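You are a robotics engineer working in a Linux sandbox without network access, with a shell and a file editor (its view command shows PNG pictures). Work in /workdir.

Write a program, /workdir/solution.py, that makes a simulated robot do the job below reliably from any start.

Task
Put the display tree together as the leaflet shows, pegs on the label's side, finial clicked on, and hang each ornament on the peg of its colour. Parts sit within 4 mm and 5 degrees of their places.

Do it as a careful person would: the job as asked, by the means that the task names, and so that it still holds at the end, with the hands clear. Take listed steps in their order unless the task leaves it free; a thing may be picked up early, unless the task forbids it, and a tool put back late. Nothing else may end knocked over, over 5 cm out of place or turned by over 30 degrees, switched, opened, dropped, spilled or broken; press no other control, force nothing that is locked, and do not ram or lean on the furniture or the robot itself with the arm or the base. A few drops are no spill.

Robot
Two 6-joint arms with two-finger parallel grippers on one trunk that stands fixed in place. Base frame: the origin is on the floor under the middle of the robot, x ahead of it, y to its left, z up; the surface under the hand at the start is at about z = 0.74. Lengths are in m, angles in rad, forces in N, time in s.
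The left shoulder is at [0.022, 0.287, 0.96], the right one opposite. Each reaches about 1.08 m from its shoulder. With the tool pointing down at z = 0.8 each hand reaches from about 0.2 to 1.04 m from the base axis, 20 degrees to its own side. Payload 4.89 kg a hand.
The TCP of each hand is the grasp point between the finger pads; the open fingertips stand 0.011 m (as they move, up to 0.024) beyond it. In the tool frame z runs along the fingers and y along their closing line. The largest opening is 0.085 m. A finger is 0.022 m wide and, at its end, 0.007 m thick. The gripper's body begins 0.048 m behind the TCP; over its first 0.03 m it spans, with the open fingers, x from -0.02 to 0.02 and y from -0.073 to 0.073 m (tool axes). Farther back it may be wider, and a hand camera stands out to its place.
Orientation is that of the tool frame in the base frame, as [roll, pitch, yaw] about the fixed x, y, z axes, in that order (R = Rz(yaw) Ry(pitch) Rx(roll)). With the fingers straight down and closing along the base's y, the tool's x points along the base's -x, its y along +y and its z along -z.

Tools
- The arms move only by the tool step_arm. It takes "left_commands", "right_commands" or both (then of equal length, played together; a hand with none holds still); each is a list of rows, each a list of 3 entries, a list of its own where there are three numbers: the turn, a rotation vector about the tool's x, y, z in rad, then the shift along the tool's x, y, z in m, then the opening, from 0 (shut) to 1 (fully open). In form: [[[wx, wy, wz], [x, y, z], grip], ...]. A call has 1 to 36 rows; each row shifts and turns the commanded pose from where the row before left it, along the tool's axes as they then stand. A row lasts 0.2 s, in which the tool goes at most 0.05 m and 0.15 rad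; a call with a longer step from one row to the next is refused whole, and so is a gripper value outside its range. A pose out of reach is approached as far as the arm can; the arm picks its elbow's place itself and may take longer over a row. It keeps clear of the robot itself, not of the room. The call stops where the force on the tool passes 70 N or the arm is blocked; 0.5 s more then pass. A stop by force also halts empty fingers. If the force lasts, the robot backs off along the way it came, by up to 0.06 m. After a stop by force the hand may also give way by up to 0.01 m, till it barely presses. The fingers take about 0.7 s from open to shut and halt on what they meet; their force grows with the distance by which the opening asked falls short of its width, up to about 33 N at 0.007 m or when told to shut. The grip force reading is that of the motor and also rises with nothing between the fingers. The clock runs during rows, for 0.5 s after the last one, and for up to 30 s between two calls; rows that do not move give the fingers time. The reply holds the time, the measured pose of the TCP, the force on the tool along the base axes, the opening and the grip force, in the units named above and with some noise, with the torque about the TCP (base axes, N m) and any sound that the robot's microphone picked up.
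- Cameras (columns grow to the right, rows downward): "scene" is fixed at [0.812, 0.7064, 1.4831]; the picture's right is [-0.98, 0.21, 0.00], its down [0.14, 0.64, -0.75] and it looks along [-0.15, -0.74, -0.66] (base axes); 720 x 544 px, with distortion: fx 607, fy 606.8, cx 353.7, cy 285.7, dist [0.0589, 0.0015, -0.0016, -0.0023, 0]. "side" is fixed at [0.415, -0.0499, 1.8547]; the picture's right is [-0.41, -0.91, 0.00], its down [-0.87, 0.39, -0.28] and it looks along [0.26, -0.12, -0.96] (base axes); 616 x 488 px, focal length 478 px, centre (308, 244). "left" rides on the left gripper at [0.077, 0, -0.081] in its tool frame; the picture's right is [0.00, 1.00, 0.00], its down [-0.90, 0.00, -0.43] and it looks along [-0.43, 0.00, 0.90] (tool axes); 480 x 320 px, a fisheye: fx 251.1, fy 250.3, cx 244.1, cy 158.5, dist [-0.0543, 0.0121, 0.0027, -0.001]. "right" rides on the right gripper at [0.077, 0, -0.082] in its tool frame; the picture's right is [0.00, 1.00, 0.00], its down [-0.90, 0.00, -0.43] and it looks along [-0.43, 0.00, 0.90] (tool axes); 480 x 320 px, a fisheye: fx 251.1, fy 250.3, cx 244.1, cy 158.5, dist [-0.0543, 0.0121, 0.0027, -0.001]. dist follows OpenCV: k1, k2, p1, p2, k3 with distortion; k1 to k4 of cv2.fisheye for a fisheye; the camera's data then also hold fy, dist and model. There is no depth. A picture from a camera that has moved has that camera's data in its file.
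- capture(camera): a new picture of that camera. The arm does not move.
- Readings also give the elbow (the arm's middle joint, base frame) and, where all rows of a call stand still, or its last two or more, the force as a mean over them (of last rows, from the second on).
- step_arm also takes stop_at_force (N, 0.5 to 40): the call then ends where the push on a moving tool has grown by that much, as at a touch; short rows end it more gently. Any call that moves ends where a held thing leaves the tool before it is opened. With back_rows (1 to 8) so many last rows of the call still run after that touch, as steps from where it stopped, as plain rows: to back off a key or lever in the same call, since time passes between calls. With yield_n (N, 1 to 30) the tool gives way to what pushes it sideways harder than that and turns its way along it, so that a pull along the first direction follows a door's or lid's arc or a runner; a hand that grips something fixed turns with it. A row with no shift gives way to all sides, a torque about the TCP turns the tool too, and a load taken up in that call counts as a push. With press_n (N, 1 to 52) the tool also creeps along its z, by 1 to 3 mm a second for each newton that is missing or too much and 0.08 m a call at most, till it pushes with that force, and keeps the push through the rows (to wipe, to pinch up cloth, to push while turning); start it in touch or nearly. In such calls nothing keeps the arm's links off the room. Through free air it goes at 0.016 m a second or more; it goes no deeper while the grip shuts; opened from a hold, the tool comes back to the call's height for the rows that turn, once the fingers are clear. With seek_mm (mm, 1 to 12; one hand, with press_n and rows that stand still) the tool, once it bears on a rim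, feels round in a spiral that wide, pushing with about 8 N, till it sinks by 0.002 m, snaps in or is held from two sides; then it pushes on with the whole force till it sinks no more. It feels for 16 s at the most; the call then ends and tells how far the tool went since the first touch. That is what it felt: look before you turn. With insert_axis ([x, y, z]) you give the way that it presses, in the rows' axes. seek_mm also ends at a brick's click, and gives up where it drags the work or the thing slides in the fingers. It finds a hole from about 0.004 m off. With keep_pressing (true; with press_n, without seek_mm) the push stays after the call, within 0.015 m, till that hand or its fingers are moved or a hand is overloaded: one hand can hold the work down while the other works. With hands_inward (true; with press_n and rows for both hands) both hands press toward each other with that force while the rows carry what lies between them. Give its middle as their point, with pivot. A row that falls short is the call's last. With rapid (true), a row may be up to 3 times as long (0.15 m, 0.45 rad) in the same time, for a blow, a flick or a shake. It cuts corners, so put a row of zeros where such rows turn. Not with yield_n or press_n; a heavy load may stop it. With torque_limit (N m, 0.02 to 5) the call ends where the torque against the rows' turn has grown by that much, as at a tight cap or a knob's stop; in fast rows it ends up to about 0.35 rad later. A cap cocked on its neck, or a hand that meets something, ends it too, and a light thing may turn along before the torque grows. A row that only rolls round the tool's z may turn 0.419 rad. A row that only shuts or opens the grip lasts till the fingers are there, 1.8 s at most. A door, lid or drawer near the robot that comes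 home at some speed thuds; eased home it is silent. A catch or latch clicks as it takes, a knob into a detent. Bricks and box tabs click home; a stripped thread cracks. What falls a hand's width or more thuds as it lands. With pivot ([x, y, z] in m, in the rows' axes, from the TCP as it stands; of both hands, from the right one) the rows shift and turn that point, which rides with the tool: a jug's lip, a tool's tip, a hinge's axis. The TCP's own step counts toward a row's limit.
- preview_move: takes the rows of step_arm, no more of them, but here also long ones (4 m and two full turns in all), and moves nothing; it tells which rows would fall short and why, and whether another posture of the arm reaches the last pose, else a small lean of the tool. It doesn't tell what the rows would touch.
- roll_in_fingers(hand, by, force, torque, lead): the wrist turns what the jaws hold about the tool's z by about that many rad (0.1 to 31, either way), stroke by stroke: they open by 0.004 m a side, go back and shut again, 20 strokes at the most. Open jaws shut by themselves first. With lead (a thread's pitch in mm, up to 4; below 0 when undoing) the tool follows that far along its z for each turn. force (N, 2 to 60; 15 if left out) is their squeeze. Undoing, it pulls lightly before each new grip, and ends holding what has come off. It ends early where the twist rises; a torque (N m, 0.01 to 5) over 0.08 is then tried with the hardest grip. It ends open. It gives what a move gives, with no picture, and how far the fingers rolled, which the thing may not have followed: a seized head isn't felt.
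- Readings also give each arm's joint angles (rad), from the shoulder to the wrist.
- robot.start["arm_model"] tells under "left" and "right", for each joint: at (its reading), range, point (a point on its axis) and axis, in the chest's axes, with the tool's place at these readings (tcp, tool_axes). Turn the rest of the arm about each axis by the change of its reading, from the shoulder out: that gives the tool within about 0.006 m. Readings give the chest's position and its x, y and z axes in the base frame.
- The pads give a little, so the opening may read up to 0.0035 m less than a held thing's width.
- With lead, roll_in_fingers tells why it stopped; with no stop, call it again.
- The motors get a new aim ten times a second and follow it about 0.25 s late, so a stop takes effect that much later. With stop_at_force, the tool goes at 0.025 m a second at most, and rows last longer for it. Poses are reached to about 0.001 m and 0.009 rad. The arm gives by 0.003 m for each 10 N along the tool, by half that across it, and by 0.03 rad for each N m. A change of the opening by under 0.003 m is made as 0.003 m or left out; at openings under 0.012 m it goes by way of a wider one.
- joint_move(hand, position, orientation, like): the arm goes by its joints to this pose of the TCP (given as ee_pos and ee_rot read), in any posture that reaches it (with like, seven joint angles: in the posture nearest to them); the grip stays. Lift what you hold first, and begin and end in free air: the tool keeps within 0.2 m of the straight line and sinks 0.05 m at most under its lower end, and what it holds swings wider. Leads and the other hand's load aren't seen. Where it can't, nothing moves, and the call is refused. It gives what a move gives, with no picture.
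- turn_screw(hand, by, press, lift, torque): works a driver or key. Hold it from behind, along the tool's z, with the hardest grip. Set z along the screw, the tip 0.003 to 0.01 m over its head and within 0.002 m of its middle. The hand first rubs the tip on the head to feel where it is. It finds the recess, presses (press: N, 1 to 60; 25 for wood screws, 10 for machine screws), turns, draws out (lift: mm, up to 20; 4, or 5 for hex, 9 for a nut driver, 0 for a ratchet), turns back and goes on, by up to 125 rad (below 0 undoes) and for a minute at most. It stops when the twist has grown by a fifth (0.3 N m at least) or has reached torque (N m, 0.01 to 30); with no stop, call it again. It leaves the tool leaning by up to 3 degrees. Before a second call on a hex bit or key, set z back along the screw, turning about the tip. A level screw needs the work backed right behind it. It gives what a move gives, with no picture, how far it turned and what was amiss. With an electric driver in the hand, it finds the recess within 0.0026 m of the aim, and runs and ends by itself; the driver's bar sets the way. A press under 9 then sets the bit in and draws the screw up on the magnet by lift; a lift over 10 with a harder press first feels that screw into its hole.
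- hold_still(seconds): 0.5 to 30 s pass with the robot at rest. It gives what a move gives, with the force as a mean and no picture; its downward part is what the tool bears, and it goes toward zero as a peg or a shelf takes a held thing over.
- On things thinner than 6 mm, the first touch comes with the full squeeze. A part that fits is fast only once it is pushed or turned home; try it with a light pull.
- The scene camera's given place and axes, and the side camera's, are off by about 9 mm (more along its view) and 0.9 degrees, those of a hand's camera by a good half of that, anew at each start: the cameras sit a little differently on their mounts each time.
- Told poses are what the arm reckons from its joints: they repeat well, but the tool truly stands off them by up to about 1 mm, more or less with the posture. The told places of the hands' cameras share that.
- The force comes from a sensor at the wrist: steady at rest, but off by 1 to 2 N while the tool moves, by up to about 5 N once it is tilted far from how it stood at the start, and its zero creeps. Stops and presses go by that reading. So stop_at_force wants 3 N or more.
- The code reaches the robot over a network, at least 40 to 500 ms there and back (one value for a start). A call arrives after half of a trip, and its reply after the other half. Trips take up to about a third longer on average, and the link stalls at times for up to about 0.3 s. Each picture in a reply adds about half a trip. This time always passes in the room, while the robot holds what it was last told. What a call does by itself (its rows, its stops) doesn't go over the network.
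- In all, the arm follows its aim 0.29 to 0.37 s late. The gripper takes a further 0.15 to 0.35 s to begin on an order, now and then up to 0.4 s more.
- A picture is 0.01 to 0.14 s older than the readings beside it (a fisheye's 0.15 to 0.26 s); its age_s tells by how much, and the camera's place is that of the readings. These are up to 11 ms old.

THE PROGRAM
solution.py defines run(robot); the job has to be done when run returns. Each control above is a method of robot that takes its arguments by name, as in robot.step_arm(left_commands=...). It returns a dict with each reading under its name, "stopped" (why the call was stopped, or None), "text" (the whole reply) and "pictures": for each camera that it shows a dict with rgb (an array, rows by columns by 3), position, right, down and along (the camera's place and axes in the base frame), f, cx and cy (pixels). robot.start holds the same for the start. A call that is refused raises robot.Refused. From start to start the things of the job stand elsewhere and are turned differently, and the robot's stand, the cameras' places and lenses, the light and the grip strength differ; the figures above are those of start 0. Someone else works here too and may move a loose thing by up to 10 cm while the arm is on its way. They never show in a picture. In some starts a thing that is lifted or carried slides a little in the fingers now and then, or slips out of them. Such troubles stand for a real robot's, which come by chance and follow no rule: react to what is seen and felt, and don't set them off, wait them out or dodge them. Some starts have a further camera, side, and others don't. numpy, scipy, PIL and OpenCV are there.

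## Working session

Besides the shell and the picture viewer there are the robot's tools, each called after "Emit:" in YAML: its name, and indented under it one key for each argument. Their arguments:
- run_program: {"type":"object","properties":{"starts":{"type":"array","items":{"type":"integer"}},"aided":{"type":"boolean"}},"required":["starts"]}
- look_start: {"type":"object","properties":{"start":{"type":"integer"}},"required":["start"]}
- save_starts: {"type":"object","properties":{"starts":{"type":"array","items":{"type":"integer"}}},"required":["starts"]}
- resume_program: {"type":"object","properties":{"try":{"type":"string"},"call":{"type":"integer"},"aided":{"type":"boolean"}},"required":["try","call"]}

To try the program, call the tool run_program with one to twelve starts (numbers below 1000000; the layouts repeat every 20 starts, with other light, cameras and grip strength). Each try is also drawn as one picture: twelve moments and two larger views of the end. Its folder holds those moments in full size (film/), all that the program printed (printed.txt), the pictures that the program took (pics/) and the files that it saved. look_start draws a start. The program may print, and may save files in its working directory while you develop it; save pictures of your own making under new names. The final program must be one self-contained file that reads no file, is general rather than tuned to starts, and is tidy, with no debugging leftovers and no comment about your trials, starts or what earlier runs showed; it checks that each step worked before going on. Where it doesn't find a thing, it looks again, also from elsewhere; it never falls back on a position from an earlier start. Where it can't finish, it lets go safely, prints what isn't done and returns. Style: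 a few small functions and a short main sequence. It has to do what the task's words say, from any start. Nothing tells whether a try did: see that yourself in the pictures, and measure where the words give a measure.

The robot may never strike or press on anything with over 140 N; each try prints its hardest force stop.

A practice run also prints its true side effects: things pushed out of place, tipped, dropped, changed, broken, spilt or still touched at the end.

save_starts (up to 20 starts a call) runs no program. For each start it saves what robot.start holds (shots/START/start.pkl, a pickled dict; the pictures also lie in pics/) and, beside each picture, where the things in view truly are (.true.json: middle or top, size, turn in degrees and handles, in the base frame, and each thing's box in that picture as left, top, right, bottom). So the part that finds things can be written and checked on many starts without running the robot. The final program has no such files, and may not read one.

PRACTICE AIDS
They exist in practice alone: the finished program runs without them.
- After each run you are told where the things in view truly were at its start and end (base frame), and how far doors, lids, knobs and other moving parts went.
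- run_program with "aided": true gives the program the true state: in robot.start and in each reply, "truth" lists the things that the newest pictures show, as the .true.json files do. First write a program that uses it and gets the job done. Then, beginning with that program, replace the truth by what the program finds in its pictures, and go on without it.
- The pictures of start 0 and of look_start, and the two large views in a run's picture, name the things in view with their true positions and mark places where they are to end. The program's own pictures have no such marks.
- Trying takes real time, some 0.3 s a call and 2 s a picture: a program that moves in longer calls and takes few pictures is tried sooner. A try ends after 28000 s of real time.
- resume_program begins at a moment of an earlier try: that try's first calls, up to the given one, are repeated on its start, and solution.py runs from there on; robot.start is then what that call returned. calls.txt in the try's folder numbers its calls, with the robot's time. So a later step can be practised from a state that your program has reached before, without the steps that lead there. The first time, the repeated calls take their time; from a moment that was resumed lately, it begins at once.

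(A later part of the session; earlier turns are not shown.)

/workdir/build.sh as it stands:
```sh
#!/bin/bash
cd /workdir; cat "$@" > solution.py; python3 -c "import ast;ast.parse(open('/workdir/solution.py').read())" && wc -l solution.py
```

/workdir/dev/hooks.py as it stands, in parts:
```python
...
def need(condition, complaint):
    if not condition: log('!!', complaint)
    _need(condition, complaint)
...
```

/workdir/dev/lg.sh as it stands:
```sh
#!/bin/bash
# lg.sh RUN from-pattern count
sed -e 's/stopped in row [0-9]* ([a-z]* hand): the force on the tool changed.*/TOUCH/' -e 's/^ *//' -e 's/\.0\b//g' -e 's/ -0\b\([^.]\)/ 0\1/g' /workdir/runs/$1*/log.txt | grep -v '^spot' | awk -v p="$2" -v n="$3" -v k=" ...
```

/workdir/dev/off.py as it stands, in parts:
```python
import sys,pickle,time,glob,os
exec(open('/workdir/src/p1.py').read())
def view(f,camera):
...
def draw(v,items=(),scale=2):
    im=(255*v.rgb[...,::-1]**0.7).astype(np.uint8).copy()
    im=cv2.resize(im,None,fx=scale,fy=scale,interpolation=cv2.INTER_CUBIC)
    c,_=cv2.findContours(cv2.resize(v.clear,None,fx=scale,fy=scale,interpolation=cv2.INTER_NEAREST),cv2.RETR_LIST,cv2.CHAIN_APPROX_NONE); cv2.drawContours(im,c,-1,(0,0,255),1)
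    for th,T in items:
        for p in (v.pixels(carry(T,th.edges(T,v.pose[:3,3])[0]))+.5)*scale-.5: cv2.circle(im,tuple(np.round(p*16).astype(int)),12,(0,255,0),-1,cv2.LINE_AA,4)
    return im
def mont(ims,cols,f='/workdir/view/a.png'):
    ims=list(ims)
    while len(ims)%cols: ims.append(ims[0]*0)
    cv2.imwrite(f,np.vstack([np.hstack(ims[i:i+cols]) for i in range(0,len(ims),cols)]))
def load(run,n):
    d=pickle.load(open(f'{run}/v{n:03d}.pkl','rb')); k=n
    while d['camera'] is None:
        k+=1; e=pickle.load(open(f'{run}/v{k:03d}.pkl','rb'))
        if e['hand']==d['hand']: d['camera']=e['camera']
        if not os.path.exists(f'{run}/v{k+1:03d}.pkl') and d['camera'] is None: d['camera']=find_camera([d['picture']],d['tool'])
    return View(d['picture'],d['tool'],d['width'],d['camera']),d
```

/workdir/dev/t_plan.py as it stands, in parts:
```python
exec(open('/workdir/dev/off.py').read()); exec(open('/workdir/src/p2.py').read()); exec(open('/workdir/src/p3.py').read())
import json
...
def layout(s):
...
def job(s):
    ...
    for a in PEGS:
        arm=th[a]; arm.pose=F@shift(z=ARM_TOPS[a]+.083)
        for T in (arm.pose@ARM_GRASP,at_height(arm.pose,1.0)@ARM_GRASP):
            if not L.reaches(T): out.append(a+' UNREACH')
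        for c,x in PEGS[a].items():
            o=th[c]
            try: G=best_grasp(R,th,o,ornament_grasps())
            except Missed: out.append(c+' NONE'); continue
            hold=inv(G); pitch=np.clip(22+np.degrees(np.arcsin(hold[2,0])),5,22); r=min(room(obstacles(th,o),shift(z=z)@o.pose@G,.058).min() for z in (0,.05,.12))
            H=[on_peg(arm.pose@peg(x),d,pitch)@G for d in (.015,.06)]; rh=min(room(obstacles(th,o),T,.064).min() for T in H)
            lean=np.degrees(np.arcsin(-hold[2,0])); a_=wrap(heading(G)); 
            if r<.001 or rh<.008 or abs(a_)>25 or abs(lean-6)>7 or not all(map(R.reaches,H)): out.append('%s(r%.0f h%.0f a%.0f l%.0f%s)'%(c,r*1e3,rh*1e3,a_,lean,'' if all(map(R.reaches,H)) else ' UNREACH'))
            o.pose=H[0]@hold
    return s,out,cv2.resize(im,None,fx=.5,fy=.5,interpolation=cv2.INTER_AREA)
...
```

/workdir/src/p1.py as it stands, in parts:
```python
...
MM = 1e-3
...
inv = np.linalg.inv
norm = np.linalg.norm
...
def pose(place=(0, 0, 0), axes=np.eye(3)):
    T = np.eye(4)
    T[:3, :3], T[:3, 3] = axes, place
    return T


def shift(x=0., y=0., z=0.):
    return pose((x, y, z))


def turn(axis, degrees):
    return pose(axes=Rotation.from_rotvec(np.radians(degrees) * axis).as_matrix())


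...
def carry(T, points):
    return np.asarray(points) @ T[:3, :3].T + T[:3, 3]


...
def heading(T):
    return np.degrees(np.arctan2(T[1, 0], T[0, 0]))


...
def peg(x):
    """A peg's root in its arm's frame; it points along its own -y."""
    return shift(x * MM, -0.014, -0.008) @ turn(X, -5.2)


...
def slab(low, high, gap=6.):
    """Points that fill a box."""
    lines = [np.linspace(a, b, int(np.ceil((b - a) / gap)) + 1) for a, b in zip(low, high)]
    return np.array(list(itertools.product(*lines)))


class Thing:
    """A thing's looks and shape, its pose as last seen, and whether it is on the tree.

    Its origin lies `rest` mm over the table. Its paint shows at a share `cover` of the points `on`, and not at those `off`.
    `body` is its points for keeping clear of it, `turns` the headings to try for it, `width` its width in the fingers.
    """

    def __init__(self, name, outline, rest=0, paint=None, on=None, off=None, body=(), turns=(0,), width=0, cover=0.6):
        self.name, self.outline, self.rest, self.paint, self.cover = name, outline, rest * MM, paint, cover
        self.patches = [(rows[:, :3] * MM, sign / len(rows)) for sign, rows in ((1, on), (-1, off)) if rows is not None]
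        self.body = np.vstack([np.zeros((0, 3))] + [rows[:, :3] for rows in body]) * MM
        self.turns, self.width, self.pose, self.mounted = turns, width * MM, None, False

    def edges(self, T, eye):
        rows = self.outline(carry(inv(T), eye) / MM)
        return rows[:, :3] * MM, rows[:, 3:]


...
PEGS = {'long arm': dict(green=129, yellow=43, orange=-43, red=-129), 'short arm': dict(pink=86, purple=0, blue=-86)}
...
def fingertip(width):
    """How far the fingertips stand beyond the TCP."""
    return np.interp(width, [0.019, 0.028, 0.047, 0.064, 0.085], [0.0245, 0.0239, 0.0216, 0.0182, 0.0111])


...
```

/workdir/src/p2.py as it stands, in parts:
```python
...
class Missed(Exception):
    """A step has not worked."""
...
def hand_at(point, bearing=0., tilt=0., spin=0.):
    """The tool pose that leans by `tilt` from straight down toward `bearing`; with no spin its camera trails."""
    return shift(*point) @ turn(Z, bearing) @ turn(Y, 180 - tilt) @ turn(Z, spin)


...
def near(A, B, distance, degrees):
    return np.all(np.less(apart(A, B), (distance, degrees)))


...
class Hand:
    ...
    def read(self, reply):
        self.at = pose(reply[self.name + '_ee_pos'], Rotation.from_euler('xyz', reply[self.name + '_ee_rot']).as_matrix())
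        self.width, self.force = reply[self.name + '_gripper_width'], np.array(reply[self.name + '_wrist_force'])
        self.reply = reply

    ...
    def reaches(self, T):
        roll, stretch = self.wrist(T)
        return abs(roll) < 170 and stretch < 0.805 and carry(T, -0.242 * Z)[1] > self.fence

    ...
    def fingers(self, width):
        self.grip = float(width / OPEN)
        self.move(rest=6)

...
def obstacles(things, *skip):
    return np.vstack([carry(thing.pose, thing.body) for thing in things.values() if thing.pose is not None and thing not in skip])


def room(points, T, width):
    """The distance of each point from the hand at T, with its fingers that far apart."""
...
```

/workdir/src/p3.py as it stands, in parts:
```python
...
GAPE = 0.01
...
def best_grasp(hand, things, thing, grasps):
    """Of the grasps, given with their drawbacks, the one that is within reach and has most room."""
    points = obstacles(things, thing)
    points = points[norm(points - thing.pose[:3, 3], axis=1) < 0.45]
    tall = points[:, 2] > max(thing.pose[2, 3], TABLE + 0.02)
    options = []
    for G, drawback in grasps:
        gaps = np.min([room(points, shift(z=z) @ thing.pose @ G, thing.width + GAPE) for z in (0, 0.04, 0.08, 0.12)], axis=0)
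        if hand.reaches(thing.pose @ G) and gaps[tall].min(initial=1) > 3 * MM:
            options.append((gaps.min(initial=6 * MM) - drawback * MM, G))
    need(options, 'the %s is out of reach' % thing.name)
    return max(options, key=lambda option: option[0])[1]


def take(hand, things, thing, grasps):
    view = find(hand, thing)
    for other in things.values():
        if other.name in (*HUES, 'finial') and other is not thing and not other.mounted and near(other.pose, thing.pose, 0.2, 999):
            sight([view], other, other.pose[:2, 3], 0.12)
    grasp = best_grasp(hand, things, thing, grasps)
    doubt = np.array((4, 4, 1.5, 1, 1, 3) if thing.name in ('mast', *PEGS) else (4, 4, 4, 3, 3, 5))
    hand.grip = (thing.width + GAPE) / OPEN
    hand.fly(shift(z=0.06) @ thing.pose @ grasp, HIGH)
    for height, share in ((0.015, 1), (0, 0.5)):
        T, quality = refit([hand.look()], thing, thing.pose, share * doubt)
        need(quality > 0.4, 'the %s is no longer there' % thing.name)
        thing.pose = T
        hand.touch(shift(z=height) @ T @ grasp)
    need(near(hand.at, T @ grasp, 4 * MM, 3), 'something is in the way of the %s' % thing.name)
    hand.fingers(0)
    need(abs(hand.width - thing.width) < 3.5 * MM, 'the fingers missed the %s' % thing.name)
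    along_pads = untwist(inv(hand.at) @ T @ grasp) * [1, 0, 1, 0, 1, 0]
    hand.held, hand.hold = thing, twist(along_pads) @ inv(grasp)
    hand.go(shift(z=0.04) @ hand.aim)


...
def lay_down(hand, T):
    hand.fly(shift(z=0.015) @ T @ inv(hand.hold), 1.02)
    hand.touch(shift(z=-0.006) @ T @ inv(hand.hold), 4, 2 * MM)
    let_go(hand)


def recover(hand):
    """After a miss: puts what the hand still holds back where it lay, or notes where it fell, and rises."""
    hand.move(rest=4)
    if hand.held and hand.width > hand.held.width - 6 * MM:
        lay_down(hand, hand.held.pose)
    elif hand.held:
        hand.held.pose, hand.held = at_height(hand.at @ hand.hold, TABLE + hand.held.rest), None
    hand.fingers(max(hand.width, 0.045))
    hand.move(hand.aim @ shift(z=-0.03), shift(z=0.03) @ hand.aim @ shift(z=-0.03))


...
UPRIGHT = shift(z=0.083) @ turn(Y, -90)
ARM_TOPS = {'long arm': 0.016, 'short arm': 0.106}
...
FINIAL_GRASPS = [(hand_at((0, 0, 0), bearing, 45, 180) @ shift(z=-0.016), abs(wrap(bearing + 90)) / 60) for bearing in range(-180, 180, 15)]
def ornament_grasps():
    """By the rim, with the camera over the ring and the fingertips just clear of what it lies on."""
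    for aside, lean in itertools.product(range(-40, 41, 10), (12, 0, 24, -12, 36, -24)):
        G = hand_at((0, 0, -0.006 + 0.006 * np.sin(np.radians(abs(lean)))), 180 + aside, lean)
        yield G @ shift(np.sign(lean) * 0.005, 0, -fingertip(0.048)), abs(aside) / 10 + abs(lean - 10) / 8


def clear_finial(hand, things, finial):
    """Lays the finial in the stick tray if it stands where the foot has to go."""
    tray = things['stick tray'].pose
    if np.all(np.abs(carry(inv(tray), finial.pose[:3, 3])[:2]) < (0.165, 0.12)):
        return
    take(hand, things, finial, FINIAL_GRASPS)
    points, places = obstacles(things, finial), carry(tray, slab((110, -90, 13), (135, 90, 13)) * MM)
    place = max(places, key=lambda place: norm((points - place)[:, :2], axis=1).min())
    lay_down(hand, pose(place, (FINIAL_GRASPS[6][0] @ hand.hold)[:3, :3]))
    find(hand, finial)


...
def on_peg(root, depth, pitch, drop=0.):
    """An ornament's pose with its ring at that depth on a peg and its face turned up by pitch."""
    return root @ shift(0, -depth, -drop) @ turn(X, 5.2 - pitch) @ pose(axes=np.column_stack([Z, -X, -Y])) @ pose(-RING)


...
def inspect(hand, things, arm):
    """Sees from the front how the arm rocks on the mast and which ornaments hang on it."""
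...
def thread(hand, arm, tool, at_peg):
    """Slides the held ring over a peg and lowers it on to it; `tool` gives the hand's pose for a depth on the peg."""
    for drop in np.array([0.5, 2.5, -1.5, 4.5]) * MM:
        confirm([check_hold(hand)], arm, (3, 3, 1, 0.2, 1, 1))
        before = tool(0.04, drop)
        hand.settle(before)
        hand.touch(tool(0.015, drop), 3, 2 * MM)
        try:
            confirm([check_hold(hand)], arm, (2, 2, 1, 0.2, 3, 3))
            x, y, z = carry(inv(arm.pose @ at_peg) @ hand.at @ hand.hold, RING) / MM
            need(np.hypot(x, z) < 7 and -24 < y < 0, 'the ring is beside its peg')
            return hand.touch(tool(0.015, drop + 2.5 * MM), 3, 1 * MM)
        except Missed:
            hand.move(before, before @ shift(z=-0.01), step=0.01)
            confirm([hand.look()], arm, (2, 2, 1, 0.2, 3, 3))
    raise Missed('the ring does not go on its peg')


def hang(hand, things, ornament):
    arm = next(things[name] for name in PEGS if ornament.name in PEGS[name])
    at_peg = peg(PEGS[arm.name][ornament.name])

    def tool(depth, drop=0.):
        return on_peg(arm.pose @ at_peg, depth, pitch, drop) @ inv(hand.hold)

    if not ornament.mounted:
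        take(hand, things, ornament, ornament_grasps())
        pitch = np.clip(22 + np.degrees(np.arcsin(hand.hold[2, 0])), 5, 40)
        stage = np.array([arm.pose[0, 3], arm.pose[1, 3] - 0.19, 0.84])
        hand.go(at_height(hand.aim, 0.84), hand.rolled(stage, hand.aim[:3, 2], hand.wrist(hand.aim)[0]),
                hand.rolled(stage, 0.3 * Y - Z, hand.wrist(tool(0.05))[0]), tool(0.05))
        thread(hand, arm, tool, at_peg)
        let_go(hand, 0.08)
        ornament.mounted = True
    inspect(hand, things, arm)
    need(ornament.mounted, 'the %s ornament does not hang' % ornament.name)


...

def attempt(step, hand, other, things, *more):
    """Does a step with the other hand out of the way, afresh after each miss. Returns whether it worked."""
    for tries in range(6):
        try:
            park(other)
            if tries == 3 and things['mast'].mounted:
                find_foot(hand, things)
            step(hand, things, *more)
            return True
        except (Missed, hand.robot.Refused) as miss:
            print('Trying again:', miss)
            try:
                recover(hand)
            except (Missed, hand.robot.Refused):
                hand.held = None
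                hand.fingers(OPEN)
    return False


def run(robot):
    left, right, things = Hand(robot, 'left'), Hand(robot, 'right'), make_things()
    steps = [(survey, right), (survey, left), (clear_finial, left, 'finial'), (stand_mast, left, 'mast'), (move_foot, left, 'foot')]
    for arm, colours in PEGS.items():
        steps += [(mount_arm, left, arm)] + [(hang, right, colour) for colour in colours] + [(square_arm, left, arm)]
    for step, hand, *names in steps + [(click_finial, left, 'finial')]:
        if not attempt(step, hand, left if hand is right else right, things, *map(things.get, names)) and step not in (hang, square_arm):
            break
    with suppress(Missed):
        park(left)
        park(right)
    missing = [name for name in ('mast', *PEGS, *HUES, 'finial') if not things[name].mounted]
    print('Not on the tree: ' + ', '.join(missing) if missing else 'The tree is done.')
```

```bash
cd /workdir; for r in runs/022*; do echo $r $(grep -A2 '== square' $r/log.txt | grep -c ' l \[') ; done; dev/lg.sh 022_start26 "== square_arm short" 14 | sed 's/ z \[.*//'; grep -B12 '== square_arm short' runs/022_start26/log.txt | grep 'fit.*arm' | cut -c1-200; ls runs/022_start23/film | tail -4
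```

```text
runs/022_start23 0
runs/022_start24 0
runs/022_start25 1
runs/022_start26 1
runs/022_start27 1
runs/022_start29 0
== square_arm short arm
897 r [378.2 -420 1130.1|-180 -0.1 179.9] off (1.8 0 -0.1|-0.1 0.1 0) F [0.3, -0.1, 0.2] w 85.3 roll -25
908 l [720.2 -75.3 999.1|-5.6 -44.8 178.7] off (-0.2 0.3 0|-0.1 -0.3 0.1) F [-0.6, -2.7, -3.2] w 38.4 roll -160
fit v94 short arm [773.7 -81.4 958.6|-6.8 0.2 -0.9] moved (0.7 -0.3 -0.2|0.1 0.3 -0.4) q 0.82 TRUE [0.772, -0.096, 0.951] yaw -7 tilt 0
911 l [721 -75.3 969|-5.6 -44.8 178.7] off (-0.2 0.3 0.1|0.2 0 -0.2) F [-1.1, -2.4, -2.5] w 38.4 roll -160
914 l [721 -75.2 969.1|-6.1 -44.9 178.8] off  F [-0.8, -2.3, -2.2] w 27.9 roll -161
916 l [720.2 -79.8 969.1|-1.4 -44.9 -179.9] off (-0.2 -0.2 -0.4|0.2 -0.2 0) F [-0.5, -2.5, -2.7] w 27.9 roll -155
919 l [720.3 -79.8 969.2|-1.4 -44.9 -179.9] off  F [-0.6, -2.3, -2.7] w 38.1 roll -155
920 l [720.2 -79.7 998.9|-1.4 -44.9 -179.9] off (-0.4 -0.3 -0.3|0.2 -0.2 0) F [-0.8, -2.7, -3.6] w 38.1 roll -155
fit v95 short arm [773.5 -81.5 959|-0.8 0.1 -0.8] moved (-0.2 -0.1 0.4|0.1 -0.1 5.9) q 0.79 TRUE [0.773, -0.096, 0.951] yaw -1 tilt 2
== click_finial finial
929 l [799 54.3 1050.2|-180 5 -180] off (0.3 -0.6 -0.2|0 0 0) F [-1.1, -0.7, 0.1] w 38.1 roll 17
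fit v96 finial [834.3 55.9 759.2|0 0 -0] moved (-0 1 0.2|-0 0 0) q 0.74 TRUE [0.834, 0.055, 0.761] yaw 49 tilt 0
936 l [833.6 67.3 830.4|-89.9 -45 -179.9] off (-0.1 0.7 0|0.2 0 -0.1) F [-2.5, -0.9, 0.9] w 38.1 roll 95
      fit v91 short arm [773.4 -78.7 958.7|-6.4 0.5 -1.1] moved (-0.1 0.3 -0.0|-0.1 0.1 0.2) q 0.70 TRUE [0.772, -0.096, 0.951] yaw -7.0 tilt 1 z [0.942, 0.96]
      fit v93 short arm [773.0 -81.0 958.8|-6.3 -0.1 -1.0] moved (-0.3 -2.3 0.1|-0.9 0.1 -4.8) q 0.74 TRUE [0.772, -0.096, 0.951] yaw -7.0 tilt 0 z [0.943, 0.959]
08_423s.png
09_535s.png
10_738s.png
11_833s.png
```

View /workdir/runs/022_start23/film.png

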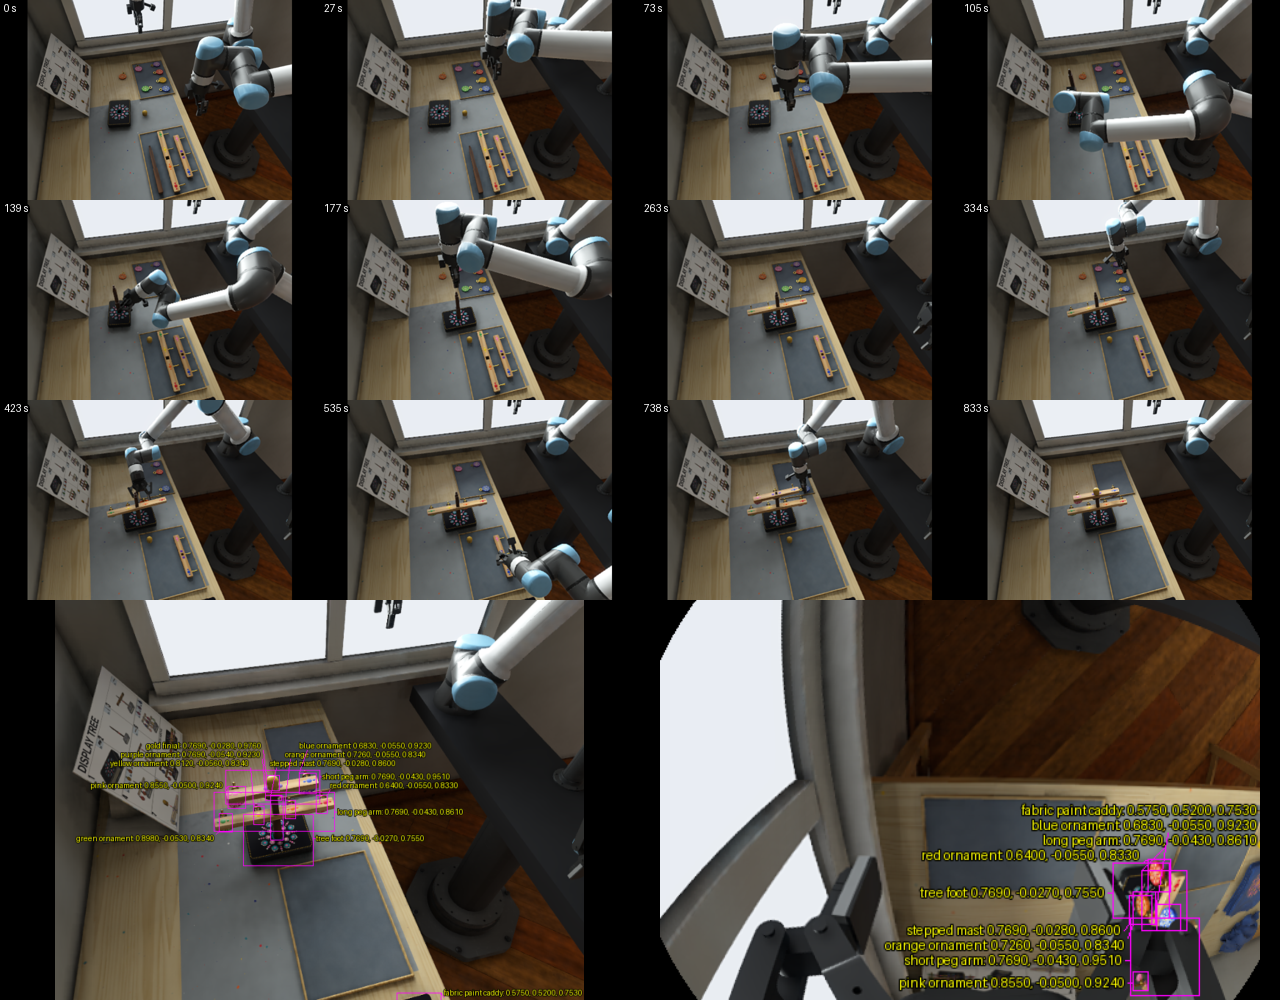

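```bash
cd /workdir; python3 - <<'E'
import cv2,glob
exec(open('/workdir/dev/off.py').read())
run='runs/022_start26'
ims=[cv2.resize(draw(load(run,n)[0],(),1),None,fx=1.3,fy=1.3) for n in (94,96,99,100) if os.path.exists(f'{run}/v{n:03d}.pkl')]
mont(ims,2)
E
```

```text
(no output)
```

View /workdir/view/a.png

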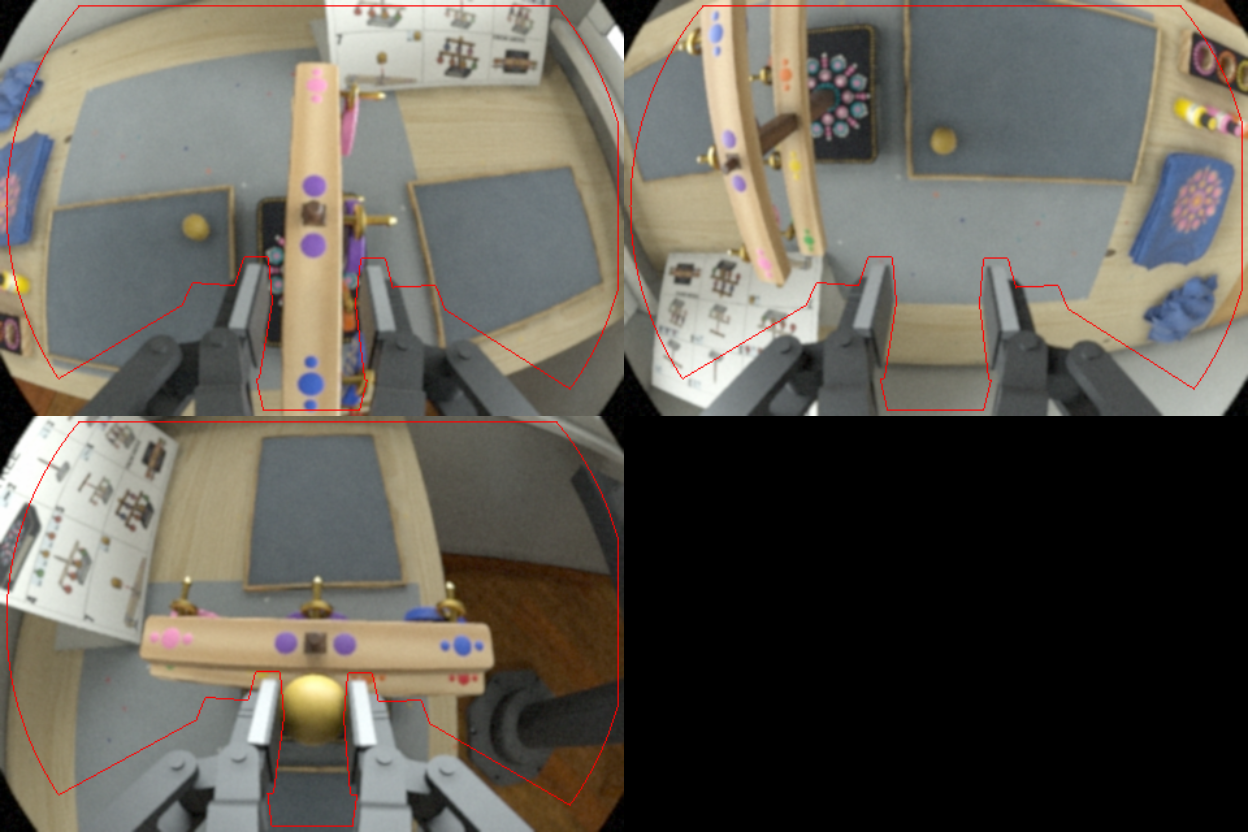

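```bash
cd /workdir; cp -r src src_022; python3 - <<'E'
import re
def sub(f,a,b):
    s=open(f).read(); assert s.count(a)==1,(s.count(a),a); open(f,'w').write(s.replace(a,b))
p='src/p3.py'
sub('src/p1.py',"""    `body` is its points for keeping clear of it, `turns` the headings to try for it, `width` its width in the fingers.
""","""    `body` is its points for keeping clear of it, `turns` the headings to try for it, `width` its width in the fingers,
    `blocked` the closing lines of the grasps that have met something.
""")
sub('src/p1.py',"self.turns, self.width, self.pose, self.mounted = turns, width * MM, None, False","self.turns, self.width, self.pose, self.mounted, self.blocked = turns, width * MM, None, False, []")
sub(p,"""    options = []
    for G, drawback in grasps:
        gaps = np.min([room(points, shift(z=z) @ thing.pose @ G, thing.width + GAPE) for z in (0, 0.04, 0.08, 0.12)], axis=0)
        if hand.reaches(thing.pose @ G) and gaps[tall].min(initial=1) > 3 * MM:
            options.append((gaps.min(initial=6 * MM) - drawback * MM, G))
    need(options, 'the %s is out of reach' % thing.name)
    return max(options, key=lambda option: option[0])[1]
""","""    best, most = None, -np.inf
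    for G, drawback in grasps:
        T = thing.pose @ G
        drawback = MM * (drawback + 4 * sum(abs(T[:3, 1] @ across) > 0.9 for across in thing.blocked))
        if 6 * MM - drawback > most and hand.reaches(T):
            gaps = np.min([room(points, shift(z=z) @ T, thing.width + GAPE) for z in (0, 0.04, 0.08, 0.12)], axis=0)
            if gaps[tall].min(initial=1) > 3 * MM and gaps.min(initial=6 * MM) - drawback > most:
                best, most = G, gaps.min(initial=6 * MM) - drawback
    need(best is not None, 'the %s is out of reach' % thing.name)
    return best
""")
sub(p,"""    need(near(hand.at, T @ grasp, 4 * MM, 3), 'something is in the way of the %s' % thing.name)
    hand.fingers(0)
""","""    if not near(hand.at, T @ grasp, 4 * MM, 3):
        thing.blocked.append(hand.at[:3, 1])
        raise Missed('something is in the way of the %s' % thing.name)
    hand.fingers(0)
""")
sub(p,"""def recover(hand):""","""def lay_aside(hand, things, places, turns):
    \"\"\"Lays the held thing at the freest of the places that the hand reaches, with the first of the turns that serves.\"\"\"
    points = obstacles(things, hand.held)[:, :2]
    places = sorted(places, key=lambda place: -norm(points - place[:2], axis=1).min())
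    poses = (pose(place, T[:3, :3]) for place in places for T in turns)
    T = next((T for T in poses if hand.reaches(T @ inv(hand.hold))), None)
    need(T is not None, 'there is no place for the %s' % hand.held.name)
    lay_down(hand, T)


def recover(hand):""")
sub(p,'''    """By the rim, with the camera over the ring and the fingertips just clear of what it lies on."""
    for aside, lean in itertools.product(range(-40, 41, 10), (12, 0, 24, -12, 36, -24)):
        G = hand_at((0, 0, -0.006 + 0.006 * np.sin(np.radians(abs(lean)))), 180 + aside, lean)
        yield G @ shift(np.sign(lean) * 0.005, 0, -fingertip(0.048)), abs(aside) / 10 + abs(lean - 10) / 8
''','''    """By the rim, with the fingertips just clear of what it lies on."""
    for aside, lean in itertools.product(range(-180, 180, 10), (12, 0, 24, -12, 36, -24, -36)):
        G = hand_at((0, 0, -0.006 + 0.006 * np.sin(np.radians(abs(lean)))), 180 + aside, lean)
        G = G @ shift(np.sign(lean) * 0.005, 0, -fingertip(0.048))
        yield G, abs(aside) / 20 + abs(lean - 10) / 16 if hangable(inv(G)) else 3.5 + abs(lean) / 16


def hangable(hold):
    """Whether an ornament is held with the camera over its ring and the hand leaning away from the ring."""
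    return hold[1, 1] < -0.82 and hold[2, 0] < 0.08
''')
sub(p,"""    points, places = obstacles(things, finial), carry(tray, slab((110, -90, 13), (135, 90, 13)) * MM)
    place = max(places, key=lambda place: norm((points - place)[:, :2], axis=1).min())
    lay_down(hand, pose(place, (FINIAL_GRASPS[6][0] @ hand.hold)[:3, :3]))
""","""    lay_aside(hand, things, carry(tray, slab((110, -90, 13), (135, 90, 13)) * MM), [FINIAL_GRASPS[6][0] @ hand.hold])
""")
sub(p,"np.array([0.5, 2.5, -1.5, 4.5]) * MM","np.array([2, 4, 0, -2]) * MM")
sub(p,"""        take(hand, things, ornament, ornament_grasps())
        pitch =""","""        take(hand, things, ornament, ornament_grasps())
        if not hangable(hand.hold):
            places = carry(things['ornament tray'].pose, slab((-120, -65, 5), (120, 65, 5)) * MM)
            lay_aside(hand, things, places, [turn(Z, degrees) for degrees in (180, 120, -120)])
            take(hand, things, ornament, ornament_grasps())
        pitch =""")
E
python3 - <<'E'
s=open('/workdir/dev/t_plan.py').read()
s=s.replace("""            hold=inv(G); pitch""","""            if not hangable(inv(G)):
                out.append('%s REGRASP(r%.0f)'%(c,min(room(obstacles(th,o),shift(z=z)@o.pose@G,.058).min() for z in (0,.05,.12))*1e3))
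                R.held,R.hold=o,inv(G); globals()['lay_down']=lambda h,T: setattr(o,'pose',T)
                lay_aside(R,th,carry(th['ornament tray'].pose,slab((-120,-65,5),(120,65,5))*MM),[turn(Z,d) for d in (180,120,-120)])
                out.append('laid h%.0f free %.0f hand %.0f'%(heading(o.pose),norm((obstacles(th,o)-o.pose[:3,3])[:,:2],axis=1).min()*1e3,room(obstacles(th,o),o.pose@G,.064).min()*1e3))
                G=best_grasp(R,th,o,ornament_grasps()); assert hangable(inv(G))
            hold=inv(G); pitch""").replace("5,22)","5,40)").replace("(.015,.06)]","(.015,.06,.1)]").replace("r<.001 or rh<.008 or abs(a_)>25 or abs(lean-6)>7","r<.003 or rh<.008 or abs(a_)>35 or abs(lean-12)>14")
open('/workdir/dev/t_plan.py','w').write(s)
E
time python3 dev/t_plan.py | sed 's/^\([0-9]*\).*s)/\1/'
```

```text
0; green(r7 h23 a-10 l12 UNREACH); yellow(r13 h21 a10 l12 UNREACH); orange(r14 h18 a0 l12 UNREACH); red(r18 h21 a10 l12 UNREACH); pink(r36 h20 a20 l11 UNREACH); purple(r8 h12 a30 l21 UNREACH); blue(r6 h14 a-30 l10 UNREACH)
1
2; green(r35 h23 a-10 l12 UNREACH); yellow(r13 h21 a10 l12 UNREACH); orange(r6 h20 a-30 l0 UNREACH); red(r18 h15 a10 l12 UNREACH); pink REGRASP(r7); laid h-120 free 104 hand 44; pink(r50 h29 a0 l12 UNREACH); blue(r6 h14 a-30 l10 UNREACH)
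3; pink REGRASP(r9); laid h180 free 104 hand 50
4; orange REGRASP(r18); laid h120 free 80 hand 27
5; green REGRASP(r8); laid h180 free 65 hand 21; green(r29 h23 a-10 l12 UNREACH); yellow(r13 h21 a10 l12 UNREACH); orange(r37 h18 a0 l12 UNREACH); red(r16 h18 a0 l12 UNREACH); pink(r8 h23 a-10 l12 UNREACH); blue(r6 h14 a-30 l10 UNREACH)
6
7
8; green(r36 h23 a-10 l12 UNREACH); yellow(r13 h21 a10 l12 UNREACH); orange(r39 h15 a-10 l12 UNREACH); red(r16 h22 a0 l0 UNREACH); pink(r16 h14 a-30 l10 UNREACH); blue(r6 h14 a-30 l10 UNREACH)
9; pink REGRASP(r9); laid h180 free 104 hand 55
10
11; pink REGRASP(r8); laid h180 free 104 hand 56
12; pink(r14 h33 a0 l0 UNREACH)
13
14; green REGRASP(r8); laid h180 free 66 hand 24; orange REGRASP(r16); laid h180 free 80 hand 30; pink REGRASP(r11); laid h180 free 104 hand 52
15
16
17; pink REGRASP(r17); laid h120 free 104 hand 47
18
19; yellow(r16 h22 a0 l0 UNREACH); orange(r9 h8 a-20 l11 UNREACH); red(r16 h18 a0 l12 UNREACH); pink REGRASP(r8); laid h180 free 104 hand 61; blue(r6 h14 a-30 l10 UNREACH)
real	0m22.731s
user	0m37.717s
sys	0m3.825s
```

```bash
cd /workdir; cat > dev/t_rehang.py <<'E'
exec(open('/workdir/dev/t_plan.py').read().split("def job")[0])
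th=layout(1); F=shift(.75,-.05,.77); th['foot'].pose=F; th['mast'].pose=F@UPRIGHT; th['finial'].pose=F@shift(z=.207)
for a in PEGS:
    th[a].pose=F@shift(z=ARM_TOPS[a]+.083)
    for c,x in PEGS[a].items(): th[c].pose=on_peg(th[a].pose@peg(x),.015,0,.0035)
G=min(ornament_grasps(),key=lambda g:g[1])[0]
for c,x in PEGS['long arm'].items():
    print(c,[round(room(obstacles(th,th[c]),on_peg(th['long arm'].pose@peg(x),.015,p)@G,.064).min()*1e3) for p in (0,10,20)])
E
python3 dev/t_rehang.py
```

```text
green [19, 23, 24]
yellow [19, 21, 24]
orange [19, 21, 24]
red [19, 23, 24]
```

```bash
cd /workdir; cat >> dev/t_rehang.py <<'E'
cam=pickle.load(open('/workdir/runs/022_start26/v090.pkl','rb'))['camera']
for a in PEGS:
  for dist in (.24,.26):
    out=[]
    for tilt in (10,15,20,40):
        T=hand_at((0,0,0),90,tilt); T=pose(carry(th[a].pose,-.02*Z)-carry(T@cam,dist*Z))@T
        out.append(round(min(room(obstacles(th),shift(z=z)@T,.085).min() for z in np.arange(0,.1,.01))*1e3))
    print(a,dist,out)
E
python3 dev/t_rehang.py | tail -4
```

```text
long arm 0.24 [28, 35, 37, 59]
long arm 0.26 [47, 48, 50, 75]
short arm 0.24 [88, 89, 91, 95]
short arm 0.26 [107, 108, 110, 112]
```

```bash
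cd /workdir; python3 - <<'E'
def sub(f,a,b):
    s=open(f).read(); assert s.count(a)==1,(s.count(a),a); open(f,'w').write(s.replace(a,b))
p='src/p3.py'
sub(p,"""        take(hand, things, ornament, ornament_grasps())
        if not hangable(hand.hold):
            places = carry(things['ornament tray'].pose, slab((-120, -65, 5), (120, 65, 5)) * MM)
            lay_aside(hand, things, places, [turn(Z, degrees) for degrees in (180, 120, -120)])
            take(hand, things, ornament, ornament_grasps())
""","""        take_ornament(hand, things, ornament)
""")
sub(p,"""def clear_finial(""",'''def take_ornament(hand, things, ornament):
    """Takes it for hanging; one that lies awkwardly is first turned round and laid in the clear."""
    take(hand, things, ornament, ornament_grasps())
    if not hangable(hand.hold):
        places = carry(things['ornament tray'].pose, slab((-120, -65, 5), (120, 65, 5)) * MM)
        lay_aside(hand, things, places, [turn(Z, degrees) for degrees in (180, 120, -120)])
        take(hand, things, ornament, [(G, drawback) for G, drawback in ornament_grasps() if hangable(inv(G))])


def clear_finial(''')
sub(p,"""def attempt(""",'''def look_over(hand, things, arm):
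    """Looks at the arm once more and hangs up what it lacks."""
    inspect(hand, things, arm)
    for colour in PEGS[arm.name]:
        if not things[colour].mounted:
            hang(hand, things, things[colour])


def attempt(''')
sub(p,"""    for step, hand, *names in steps + [(click_finial, left, 'finial')]:
        if not attempt(step, hand, left if hand is right else right, things, *map(things.get, names)) and step not in (hang, square_arm):
            break
""","""    steps += [(click_finial, left, 'finial')] + [(look_over, right, arm) for arm in PEGS]
    for step, hand, *names in steps:
        worked = attempt(step, hand, left if hand is right else right, things, *map(things.get, names))
        if not worked and step in (survey, stand_mast, move_foot, mount_arm):
            break
""")
E
./build.sh src/p1.py src/p2.py src/p3.py dev/hooks.py
```

```text
1116 solution.py
```

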